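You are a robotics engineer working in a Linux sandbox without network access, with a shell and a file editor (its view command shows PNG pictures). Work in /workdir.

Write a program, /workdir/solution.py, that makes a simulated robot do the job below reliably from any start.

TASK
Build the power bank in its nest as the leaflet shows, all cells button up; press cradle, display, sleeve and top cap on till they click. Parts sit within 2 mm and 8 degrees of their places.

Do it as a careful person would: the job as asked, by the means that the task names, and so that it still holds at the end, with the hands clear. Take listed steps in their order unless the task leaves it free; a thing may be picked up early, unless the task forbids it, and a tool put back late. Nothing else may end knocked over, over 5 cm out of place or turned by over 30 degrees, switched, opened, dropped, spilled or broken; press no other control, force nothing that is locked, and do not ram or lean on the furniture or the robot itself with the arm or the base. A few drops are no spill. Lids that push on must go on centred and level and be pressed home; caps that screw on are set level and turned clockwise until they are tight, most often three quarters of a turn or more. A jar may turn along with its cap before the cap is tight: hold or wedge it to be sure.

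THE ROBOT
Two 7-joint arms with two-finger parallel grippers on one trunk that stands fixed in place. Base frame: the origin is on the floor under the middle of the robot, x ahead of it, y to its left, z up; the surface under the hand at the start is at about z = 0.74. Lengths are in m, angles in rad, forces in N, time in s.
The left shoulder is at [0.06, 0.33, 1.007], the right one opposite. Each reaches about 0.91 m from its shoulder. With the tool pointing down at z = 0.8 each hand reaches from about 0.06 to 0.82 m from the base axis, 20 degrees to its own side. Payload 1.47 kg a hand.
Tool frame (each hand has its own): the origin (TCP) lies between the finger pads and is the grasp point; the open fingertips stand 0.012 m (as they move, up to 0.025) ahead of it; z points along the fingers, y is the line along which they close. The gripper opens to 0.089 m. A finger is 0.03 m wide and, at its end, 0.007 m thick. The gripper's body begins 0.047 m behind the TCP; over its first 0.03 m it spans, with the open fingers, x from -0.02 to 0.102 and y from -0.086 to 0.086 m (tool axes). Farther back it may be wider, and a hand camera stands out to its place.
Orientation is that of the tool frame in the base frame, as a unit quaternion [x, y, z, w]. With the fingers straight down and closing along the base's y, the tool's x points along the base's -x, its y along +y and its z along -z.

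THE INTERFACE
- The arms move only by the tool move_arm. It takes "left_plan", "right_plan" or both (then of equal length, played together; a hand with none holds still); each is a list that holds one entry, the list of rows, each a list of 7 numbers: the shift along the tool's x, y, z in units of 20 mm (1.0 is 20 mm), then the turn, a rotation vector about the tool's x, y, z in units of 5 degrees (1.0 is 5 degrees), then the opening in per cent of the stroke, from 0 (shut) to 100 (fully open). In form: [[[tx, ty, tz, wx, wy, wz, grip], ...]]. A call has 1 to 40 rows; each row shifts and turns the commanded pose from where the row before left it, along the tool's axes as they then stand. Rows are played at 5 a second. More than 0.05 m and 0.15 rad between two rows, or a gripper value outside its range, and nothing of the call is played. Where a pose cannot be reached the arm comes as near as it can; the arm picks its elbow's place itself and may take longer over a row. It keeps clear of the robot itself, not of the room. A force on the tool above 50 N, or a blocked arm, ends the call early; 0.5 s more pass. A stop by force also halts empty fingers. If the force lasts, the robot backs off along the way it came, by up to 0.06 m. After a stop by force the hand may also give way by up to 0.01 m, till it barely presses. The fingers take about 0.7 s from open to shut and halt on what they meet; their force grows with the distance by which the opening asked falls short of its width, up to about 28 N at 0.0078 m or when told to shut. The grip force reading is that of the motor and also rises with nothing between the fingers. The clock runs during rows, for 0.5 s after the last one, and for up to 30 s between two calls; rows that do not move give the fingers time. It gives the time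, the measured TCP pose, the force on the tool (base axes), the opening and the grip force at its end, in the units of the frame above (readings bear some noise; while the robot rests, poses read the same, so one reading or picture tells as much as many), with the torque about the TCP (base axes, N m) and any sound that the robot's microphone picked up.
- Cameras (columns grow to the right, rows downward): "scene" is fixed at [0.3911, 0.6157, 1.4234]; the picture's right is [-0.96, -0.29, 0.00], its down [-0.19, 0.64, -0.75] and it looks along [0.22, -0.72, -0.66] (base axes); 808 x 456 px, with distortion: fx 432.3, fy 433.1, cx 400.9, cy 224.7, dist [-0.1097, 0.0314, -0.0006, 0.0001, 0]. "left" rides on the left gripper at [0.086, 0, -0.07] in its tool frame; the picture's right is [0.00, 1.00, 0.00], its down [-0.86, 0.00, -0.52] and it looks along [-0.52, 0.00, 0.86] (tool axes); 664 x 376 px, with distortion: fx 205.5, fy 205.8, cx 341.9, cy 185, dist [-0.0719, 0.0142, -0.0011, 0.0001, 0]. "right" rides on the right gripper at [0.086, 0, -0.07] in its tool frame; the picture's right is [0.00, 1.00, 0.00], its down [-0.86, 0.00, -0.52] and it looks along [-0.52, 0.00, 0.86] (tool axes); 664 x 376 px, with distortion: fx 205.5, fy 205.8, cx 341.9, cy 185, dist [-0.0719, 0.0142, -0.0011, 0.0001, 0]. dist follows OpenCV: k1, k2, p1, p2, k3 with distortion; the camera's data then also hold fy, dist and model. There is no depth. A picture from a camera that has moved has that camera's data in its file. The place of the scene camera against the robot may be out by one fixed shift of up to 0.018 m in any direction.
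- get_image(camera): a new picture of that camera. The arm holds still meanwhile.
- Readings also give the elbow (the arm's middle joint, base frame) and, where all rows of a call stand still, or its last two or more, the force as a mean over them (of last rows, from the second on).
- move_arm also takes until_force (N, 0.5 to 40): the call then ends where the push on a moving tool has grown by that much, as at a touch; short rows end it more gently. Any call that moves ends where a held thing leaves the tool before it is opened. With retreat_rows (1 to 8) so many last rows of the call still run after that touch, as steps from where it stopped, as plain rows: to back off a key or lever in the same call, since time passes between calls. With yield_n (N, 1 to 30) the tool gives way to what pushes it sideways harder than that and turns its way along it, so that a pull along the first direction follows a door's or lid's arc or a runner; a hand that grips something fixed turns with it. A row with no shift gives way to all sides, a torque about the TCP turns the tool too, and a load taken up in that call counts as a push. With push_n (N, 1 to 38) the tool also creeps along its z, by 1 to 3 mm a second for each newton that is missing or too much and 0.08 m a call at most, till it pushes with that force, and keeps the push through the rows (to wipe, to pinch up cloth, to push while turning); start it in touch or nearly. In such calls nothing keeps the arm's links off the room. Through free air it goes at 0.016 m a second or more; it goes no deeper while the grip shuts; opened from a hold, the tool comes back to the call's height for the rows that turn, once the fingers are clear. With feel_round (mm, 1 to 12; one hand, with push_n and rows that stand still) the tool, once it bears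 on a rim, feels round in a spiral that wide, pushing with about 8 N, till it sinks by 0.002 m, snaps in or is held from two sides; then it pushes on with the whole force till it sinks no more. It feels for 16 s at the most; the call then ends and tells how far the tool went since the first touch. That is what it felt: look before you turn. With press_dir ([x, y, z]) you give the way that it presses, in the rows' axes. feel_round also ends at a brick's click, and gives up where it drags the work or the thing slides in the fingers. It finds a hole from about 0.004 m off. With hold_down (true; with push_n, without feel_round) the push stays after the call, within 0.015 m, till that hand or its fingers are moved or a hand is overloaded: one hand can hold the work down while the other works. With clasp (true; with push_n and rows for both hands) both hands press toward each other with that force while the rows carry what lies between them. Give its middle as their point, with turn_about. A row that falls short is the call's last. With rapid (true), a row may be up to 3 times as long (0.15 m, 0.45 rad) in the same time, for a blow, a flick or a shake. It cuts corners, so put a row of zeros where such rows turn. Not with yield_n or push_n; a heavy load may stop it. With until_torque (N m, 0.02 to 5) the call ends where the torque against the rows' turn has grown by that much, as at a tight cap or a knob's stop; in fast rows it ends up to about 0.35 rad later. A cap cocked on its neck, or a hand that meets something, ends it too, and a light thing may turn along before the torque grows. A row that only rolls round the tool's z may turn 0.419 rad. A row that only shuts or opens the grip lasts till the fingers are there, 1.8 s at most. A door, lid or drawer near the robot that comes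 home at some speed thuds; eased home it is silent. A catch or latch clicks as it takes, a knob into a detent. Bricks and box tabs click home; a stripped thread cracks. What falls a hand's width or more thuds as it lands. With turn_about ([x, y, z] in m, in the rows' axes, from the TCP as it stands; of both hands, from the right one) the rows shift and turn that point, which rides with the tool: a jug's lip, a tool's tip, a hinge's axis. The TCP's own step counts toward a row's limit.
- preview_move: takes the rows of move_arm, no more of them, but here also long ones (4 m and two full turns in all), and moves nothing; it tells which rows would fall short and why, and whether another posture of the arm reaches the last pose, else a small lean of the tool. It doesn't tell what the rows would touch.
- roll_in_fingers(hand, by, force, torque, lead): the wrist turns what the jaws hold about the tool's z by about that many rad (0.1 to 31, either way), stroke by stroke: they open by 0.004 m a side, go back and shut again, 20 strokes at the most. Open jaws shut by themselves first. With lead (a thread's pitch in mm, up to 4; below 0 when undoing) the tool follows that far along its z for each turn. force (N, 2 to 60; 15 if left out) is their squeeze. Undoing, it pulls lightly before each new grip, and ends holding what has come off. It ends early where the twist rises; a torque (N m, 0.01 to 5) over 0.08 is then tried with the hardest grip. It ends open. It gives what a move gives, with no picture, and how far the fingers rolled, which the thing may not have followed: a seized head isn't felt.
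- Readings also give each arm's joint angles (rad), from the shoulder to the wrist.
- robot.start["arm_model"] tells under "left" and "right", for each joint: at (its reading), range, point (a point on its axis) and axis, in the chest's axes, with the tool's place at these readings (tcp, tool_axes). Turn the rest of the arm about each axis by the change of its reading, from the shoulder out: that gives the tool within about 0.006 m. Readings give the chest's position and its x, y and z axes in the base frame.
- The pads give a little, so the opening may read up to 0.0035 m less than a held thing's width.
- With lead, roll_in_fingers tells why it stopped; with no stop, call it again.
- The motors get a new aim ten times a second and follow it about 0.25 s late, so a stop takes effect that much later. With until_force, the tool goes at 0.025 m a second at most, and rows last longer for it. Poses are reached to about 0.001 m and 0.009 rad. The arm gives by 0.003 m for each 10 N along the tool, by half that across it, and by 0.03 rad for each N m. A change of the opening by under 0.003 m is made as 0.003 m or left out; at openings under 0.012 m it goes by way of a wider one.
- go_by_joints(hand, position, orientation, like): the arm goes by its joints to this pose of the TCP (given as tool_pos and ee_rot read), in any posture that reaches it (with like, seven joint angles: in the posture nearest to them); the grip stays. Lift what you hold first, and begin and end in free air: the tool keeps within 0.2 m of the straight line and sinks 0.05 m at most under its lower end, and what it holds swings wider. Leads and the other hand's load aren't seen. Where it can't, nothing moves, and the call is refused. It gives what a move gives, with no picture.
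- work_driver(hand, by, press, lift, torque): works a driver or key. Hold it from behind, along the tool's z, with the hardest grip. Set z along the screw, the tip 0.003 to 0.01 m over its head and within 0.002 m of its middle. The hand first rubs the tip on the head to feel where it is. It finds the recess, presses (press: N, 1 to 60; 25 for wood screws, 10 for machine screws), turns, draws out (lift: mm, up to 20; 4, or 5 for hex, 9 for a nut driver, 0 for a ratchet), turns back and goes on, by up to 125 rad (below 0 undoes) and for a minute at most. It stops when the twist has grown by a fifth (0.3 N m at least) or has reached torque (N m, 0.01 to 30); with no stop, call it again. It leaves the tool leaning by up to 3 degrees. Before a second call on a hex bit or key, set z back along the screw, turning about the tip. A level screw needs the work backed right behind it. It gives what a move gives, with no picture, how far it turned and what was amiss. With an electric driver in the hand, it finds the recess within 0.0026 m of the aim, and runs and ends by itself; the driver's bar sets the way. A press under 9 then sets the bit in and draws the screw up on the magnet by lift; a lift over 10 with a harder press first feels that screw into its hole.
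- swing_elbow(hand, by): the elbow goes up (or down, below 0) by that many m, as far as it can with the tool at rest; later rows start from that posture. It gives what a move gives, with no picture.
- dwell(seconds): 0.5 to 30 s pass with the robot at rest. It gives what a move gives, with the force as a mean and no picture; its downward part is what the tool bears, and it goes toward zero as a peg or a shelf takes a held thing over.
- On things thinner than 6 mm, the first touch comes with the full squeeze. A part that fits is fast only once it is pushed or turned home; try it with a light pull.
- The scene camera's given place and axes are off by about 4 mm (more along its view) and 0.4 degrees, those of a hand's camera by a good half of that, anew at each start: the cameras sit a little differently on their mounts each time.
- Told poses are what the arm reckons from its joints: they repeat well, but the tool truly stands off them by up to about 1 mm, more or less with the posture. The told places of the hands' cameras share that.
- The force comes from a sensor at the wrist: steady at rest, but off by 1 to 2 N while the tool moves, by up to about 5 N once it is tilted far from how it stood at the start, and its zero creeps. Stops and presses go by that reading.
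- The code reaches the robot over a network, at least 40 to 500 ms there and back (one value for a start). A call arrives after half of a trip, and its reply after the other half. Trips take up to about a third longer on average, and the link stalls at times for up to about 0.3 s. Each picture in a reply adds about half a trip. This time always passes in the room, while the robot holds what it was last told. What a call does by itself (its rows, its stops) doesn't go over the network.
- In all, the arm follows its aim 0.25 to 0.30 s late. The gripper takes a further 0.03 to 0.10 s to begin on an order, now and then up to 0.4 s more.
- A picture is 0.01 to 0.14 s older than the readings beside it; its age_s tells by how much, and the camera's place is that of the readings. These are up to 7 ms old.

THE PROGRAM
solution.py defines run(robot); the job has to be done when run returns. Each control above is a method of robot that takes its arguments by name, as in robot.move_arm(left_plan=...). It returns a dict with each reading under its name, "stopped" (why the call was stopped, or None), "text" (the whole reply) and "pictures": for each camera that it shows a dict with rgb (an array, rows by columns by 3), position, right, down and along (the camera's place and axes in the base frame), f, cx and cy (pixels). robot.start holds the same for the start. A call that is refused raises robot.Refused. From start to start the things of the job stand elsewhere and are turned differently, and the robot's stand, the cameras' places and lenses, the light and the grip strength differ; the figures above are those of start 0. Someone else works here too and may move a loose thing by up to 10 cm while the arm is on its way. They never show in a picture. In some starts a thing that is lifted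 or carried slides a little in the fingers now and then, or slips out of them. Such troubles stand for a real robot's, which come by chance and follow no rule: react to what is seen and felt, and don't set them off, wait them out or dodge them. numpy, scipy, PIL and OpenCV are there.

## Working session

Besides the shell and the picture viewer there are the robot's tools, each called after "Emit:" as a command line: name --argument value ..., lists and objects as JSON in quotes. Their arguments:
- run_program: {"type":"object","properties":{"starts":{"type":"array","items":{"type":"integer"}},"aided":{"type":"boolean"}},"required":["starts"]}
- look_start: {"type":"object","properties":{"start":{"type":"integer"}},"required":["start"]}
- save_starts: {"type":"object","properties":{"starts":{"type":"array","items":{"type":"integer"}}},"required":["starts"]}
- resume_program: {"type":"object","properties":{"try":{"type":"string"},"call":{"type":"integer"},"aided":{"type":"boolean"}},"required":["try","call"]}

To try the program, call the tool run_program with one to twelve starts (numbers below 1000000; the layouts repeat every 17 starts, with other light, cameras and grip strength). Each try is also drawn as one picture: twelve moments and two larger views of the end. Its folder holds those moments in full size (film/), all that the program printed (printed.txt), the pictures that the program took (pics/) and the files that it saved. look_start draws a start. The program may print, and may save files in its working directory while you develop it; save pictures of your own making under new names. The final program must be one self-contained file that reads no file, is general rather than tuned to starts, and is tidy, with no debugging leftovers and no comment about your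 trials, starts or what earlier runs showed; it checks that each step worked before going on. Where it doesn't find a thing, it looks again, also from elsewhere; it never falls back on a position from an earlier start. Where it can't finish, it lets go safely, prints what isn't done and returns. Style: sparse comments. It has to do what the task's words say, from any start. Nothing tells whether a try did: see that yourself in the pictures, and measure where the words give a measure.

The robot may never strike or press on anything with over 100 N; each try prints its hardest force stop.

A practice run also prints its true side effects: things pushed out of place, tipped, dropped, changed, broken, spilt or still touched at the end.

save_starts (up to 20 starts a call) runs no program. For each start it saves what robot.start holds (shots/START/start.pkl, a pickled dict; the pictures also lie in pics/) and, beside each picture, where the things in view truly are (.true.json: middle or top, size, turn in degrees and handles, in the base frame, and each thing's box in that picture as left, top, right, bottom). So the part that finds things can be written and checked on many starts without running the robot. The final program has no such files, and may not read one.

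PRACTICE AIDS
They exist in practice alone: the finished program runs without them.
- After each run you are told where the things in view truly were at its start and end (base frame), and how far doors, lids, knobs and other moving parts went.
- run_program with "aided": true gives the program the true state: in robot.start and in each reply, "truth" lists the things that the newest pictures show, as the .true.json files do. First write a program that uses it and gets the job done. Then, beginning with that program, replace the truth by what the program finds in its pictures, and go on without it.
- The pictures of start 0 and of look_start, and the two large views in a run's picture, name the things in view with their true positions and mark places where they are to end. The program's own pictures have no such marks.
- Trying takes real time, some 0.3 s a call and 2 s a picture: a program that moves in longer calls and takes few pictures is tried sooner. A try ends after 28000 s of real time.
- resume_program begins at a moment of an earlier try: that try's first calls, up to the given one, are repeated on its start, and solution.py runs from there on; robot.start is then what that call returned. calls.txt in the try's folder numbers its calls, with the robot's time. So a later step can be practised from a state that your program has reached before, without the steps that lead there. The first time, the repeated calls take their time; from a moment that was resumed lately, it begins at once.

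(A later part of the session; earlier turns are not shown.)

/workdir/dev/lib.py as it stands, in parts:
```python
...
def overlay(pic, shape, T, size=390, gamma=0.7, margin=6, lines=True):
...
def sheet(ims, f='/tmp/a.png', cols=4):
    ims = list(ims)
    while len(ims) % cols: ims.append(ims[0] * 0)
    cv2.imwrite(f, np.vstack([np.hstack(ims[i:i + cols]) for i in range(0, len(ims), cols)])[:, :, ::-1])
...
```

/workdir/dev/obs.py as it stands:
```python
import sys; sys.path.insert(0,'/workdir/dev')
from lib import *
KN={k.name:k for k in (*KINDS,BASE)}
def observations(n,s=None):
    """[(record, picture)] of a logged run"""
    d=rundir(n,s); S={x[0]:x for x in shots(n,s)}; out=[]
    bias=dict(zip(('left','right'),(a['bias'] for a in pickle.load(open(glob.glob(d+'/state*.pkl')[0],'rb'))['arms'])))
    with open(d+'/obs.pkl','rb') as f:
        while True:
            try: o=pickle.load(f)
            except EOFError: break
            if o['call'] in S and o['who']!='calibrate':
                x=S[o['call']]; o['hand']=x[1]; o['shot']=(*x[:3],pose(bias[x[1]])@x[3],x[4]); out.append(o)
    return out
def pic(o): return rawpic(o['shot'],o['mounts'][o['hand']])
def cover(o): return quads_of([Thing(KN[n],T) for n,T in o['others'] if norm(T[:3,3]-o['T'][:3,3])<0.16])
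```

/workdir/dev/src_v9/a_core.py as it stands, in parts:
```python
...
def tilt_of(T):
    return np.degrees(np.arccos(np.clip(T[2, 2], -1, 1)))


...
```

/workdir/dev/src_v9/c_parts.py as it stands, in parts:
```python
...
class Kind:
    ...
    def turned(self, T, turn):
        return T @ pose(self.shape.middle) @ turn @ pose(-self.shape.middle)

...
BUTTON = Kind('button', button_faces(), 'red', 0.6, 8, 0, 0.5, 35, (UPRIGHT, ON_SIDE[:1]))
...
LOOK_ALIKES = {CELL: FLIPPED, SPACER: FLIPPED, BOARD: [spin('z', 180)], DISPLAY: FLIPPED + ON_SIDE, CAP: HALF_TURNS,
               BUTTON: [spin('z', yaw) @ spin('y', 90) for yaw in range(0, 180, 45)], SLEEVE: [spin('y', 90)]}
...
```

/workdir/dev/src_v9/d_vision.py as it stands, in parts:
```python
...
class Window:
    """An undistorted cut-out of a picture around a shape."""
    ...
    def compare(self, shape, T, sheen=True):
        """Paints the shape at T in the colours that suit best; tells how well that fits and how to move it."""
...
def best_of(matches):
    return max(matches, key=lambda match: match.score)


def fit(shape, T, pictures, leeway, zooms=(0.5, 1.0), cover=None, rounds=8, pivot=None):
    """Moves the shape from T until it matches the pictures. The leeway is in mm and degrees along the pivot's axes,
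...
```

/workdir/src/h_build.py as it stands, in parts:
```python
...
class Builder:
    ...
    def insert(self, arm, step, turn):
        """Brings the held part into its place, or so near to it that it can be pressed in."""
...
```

```bash
cd /workdir; cat > /tmp/bc.py <<'E'
import sys; sys.path.insert(0,'/workdir/dev')
from obs import *
import multiprocessing as mp
def one(a):
    n,s=a; out=[]
    for o in observations(n,s):
        if o['kind']!='button' or o['who']=='check_load' and s!=93: continue
        p=pic(o); w=Window(p,BUTTON.shape,o['T'],1.0,cover=cover(o)); r=w.compare(BUTTON.shape,o['T'])
        if not r: continue
        out.append('%d/%d:%d %-7s %.2f tilt %3.0f '%(n,s,o['call'],o['who'][:7],o['score'],tilt_of(o['T']))+' '.join('%s %3.0f %s'%(k[6:] or 'top',a,c.round().astype(int)) for k,a,c in zip(BUTTON.shape.shades,r['area'],r['colours']) if a>1))
    return out
with mp.Pool(2) as p:
    for r in p.map(one,[(42,s) for s in range(93,103)],1):
        for x in r: print(x)
E
python3 /tmp/bc.py
```

```text
42/93:340 recogni 0.65 tilt   0 top  65 [147  81  77] :0  15 [0 0 0]
42/93:342 pick    0.56 tilt   0 top 126 [62 29 25] :0  98 [35 23 19]
42/93:384 recogni 0.67 tilt  24 top  45 [133  68  62] :0  30 [41 46 39]
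42/93:389 recogni 0.66 tilt  22 top  36 [149  72  67] :0  34 [59 48 41]
42/93:391 pick    0.53 tilt  22 top  92 [66 27 22] :0 110 [49 36 32]
42/93:391 recogni 0.63 tilt  21 top  94 [66 27 22] :0 107 [50 37 33]
42/93:401 check_l 0.23 tilt   0 top  98 [49 56 46] :0 129 [38 52 42]
42/93:401 check_l 0.54 tilt   8 top 112 [47 29 27] :0 111 [31 22 17]
42/93:401 check_l 0.46 tilt   0 top 100 [48 30 28] :0 133 [34 28 23]
42/93:401 check_l 0.51 tilt   4 top 107 [50 29 27] :0 123 [33 23 18]
42/93:401 check_l 0.67 tilt   0 top  93 [40 22 19] :0 120 [ 57 116  90]
42/93:401 check_l 0.67 tilt   0 top  92 [40 22 19] :0 121 [ 57 116  90]
42/93:401 check_l 0.67 tilt   0 top  93 [40 21 18] :0 120 [ 57 116  90]
42/93:401 check_l 0.67 tilt   2 top  95 [41 22 19] :0 115 [ 57 116  90]
42/93:403 check_l 0.26 tilt   0 top  93 [32 16 20] :0 120 [16 15 18]
42/93:403 check_l 0.34 tilt   3 top  98 [33 17 20] :0 111 [17 15 18]
42/93:403 check_l 0.33 tilt   0 top  92 [34 17 20] :0 120 [17 14 18]
42/93:403 check_l 0.34 tilt   2 top  96 [34 17 20] :0 114 [17 14 18]
42/93:403 check_l 0.41 tilt   0 top  92 [18 11 14] :0  68 [42 43 54]
42/93:403 check_l 0.40 tilt   2 top  90 [18 12 15] :0  77 [42 43 54]
42/93:403 check_l 0.41 tilt   0 top  92 [18 11 14] :0  68 [42 43 55]
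42/93:403 check_l 0.42 tilt   1 top  92 [18 11 14] :0  67 [43 43 55]
42/93:406 inspect 0.52 tilt   0 top  89 [117  55  56] :0  78 [89 56 60]
42/94:334 recogni 0.80 tilt   0 top  63 [138  67  60] :0  13 [41 30 12]
42/94:336 pick    0.56 tilt   0 top 116 [53 25 20] :0 114 [49 29 22]
42/94:350 inspect 0.77 tilt   1 top 104 [133  53  55] :0  68 [50 27 36]
42/95:383 recogni 0.77 tilt   0 top  65 [156  82  74] :0  14 [54 48 34]
42/95:385 pick    0.61 tilt   0 top 100 [68 44 39] :0 124 [44 30 22]
42/95:397 inspect 0.65 tilt   0 top  90 [138  79  81] :0  78 [68 46 51]
42/96:390 recogni 0.72 tilt   0 top  64 [113  58  54] :0  15 [46 29 19]
42/96:392 pick    0.67 tilt   0 top  87 [71 23 21] :0 119 [40 20 15]
42/96:405 inspect 0.65 tilt   0 top  80 [122  72  74] :0  54 [59 37 41]
42/97:360 recogni 0.82 tilt   0 top  65 [141  68  58] :0  14 [43 43 26]
42/97:362 pick    0.63 tilt   0 top  99 [65 35 27] :0 124 [35 21 13]
42/97:374 inspect 0.65 tilt   0 top  89 [136  77  74] :0  78 [68 45 47]
42/98:379 recogni 0.74 tilt   0 top  48 [205 108  94] :0  10 [0 0 0]
42/98:381 pick    0.69 tilt   0 top 113 [82 37 30] :0  53 [67 44 32]
42/98:394 inspect 0.70 tilt   1 top  96 [160  76  77] :0  33 [64 42 51]
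42/99:334 recogni 0.80 tilt   0 top  65 [198 102  86] :0  14 [0 0 0]
42/99:336 pick    0.65 tilt   0 top  96 [102  69  61] :0 120 [41 26 16]
42/99:348 inspect 0.67 tilt   0 top  89 [145  79  74] :0  76 [74 46 47]
42/100:325 recogni 0.68 tilt   0 top  55 [150  85  77]
42/100:327 pick    0.58 tilt   0 top 100 [73 52 48] :0  83 [28 26 21]
42/100:339 inspect 0.69 tilt   0 top  87 [129  67  67] :0  54 [62 34 41]
42/101:348 recogni 0.80 tilt   0 top  65 [187  94  79] :0  14 [38 14  0]
42/101:350 pick    0.59 tilt   0 top  96 [72 37 31] :0 122 [39 22 13]
42/101:362 inspect 0.61 tilt   0 top  87 [116  62  59] :0  77 [55 33 36]
42/102:323 recogni 0.68 tilt   0 top  43 [147  79  75] :0  15 [48 39 32]
42/102:325 pick    0.55 tilt   0 top 124 [60 27 25] :0  64 [49 31 28]
42/102:325 recogni 0.64 tilt   1 top 124 [60 28 26] :0  62 [50 32 28]
42/102:340 inspect 0.81 tilt   0 top 104 [131  58  59] :0  32 [63 24 35]
```

```bash
cd /workdir; cat > /tmp/bc2.py <<'E'
import sys; sys.path.insert(0,'/workdir/dev')
from obs import *
import multiprocessing as mp
def one(a):
    n,s=a; out=[]
    for o in observations(n,s):
        if o['kind']!='button' or o['who']!='inspect': continue
        p=pic(o); starts=[o['T0']]+[BUTTON.turned(o['T0'],t) for t in LOOK_ALIKES[BUTTON]]
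        M=[fit(BUTTON.shape,T,[p],(1,1,1.5,3,3,3) if i==0 else (1,1,1.5,10,10,20),cover=cover(o)) for i,T in enumerate(starts)]
        M2=[fit(BUTTON.shape,T,[p],(1,1,1.5,3,3,3),cover=cover(o)) for i,T in enumerate(starts)]
        out.append(('%d/%d:%d '%(n,s,o['call'])+' '.join('%.2f'%m.score for m in M)+' | '+' '.join('%.2f'%m.score for m in M2[1:]),overlay(p,BUTTON.shape,M[0].T,150,lines=False),overlay(p,BUTTON.shape,best_of(M[1:]).T,150)))
    return out
ims=[]
with mp.Pool(2) as p:
    for r in p.map(one,[(42,s) for s in range(93,105)]+[(33,s) for s in range(79,91)],1):
        for x in r: print(x[0]); ims+=x[1:]
sheet(ims[:12],cols=6)
E
python3 /tmp/bc2.py
```

```text
multiprocessing.pool.RemoteTraceback: 
"""
Traceback (most recent call last):
  File "/tmp/bc2.py", line 6, in one
    for o in observations(n,s):
             ~~~~~~~~~~~~^^^^^
  File "/workdir/dev/obs.py", line 6, in observations
    d=rundir(n,s); S={x[0]:x for x in shots(n,s)}; out=[]
  File "/workdir/dev/lib.py", line 12, in rundir
    def rundir(n, s=None): return glob.glob('/workdir/runs/%03d_%s' % (n, '*' if s is None else 'start%d' % s))[0]
                                  ~~~~~~~~~~~~~~~~~~~~~~~~~~~~~~~~~~~~~~~~~~~~~~~~~~~~~~~~~~~~~~~~~~~~~~~~~~~~~^^^
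IndexError: list index out of range
"""

The above exception was the direct cause of the following exception:

Traceback (most recent call last):
  File "/tmp/bc2.py", line 15, in <module>
    for r in p.map(one,[(42,s) for s in range(93,105)]+[(33,s) for s in range(79,91)],1):
             ~~~~~^^^^^^^^^^^^^^^^^^^^^^^^^^^^^^^^^^^^^^^^^^^^^^^^^^^^^^^^^^^^^^^^^^^^^^
IndexError: list index out of range
```

View /tmp/a.png

```text
The path /tmp/a.png does not exist. Please provide a valid path.
```

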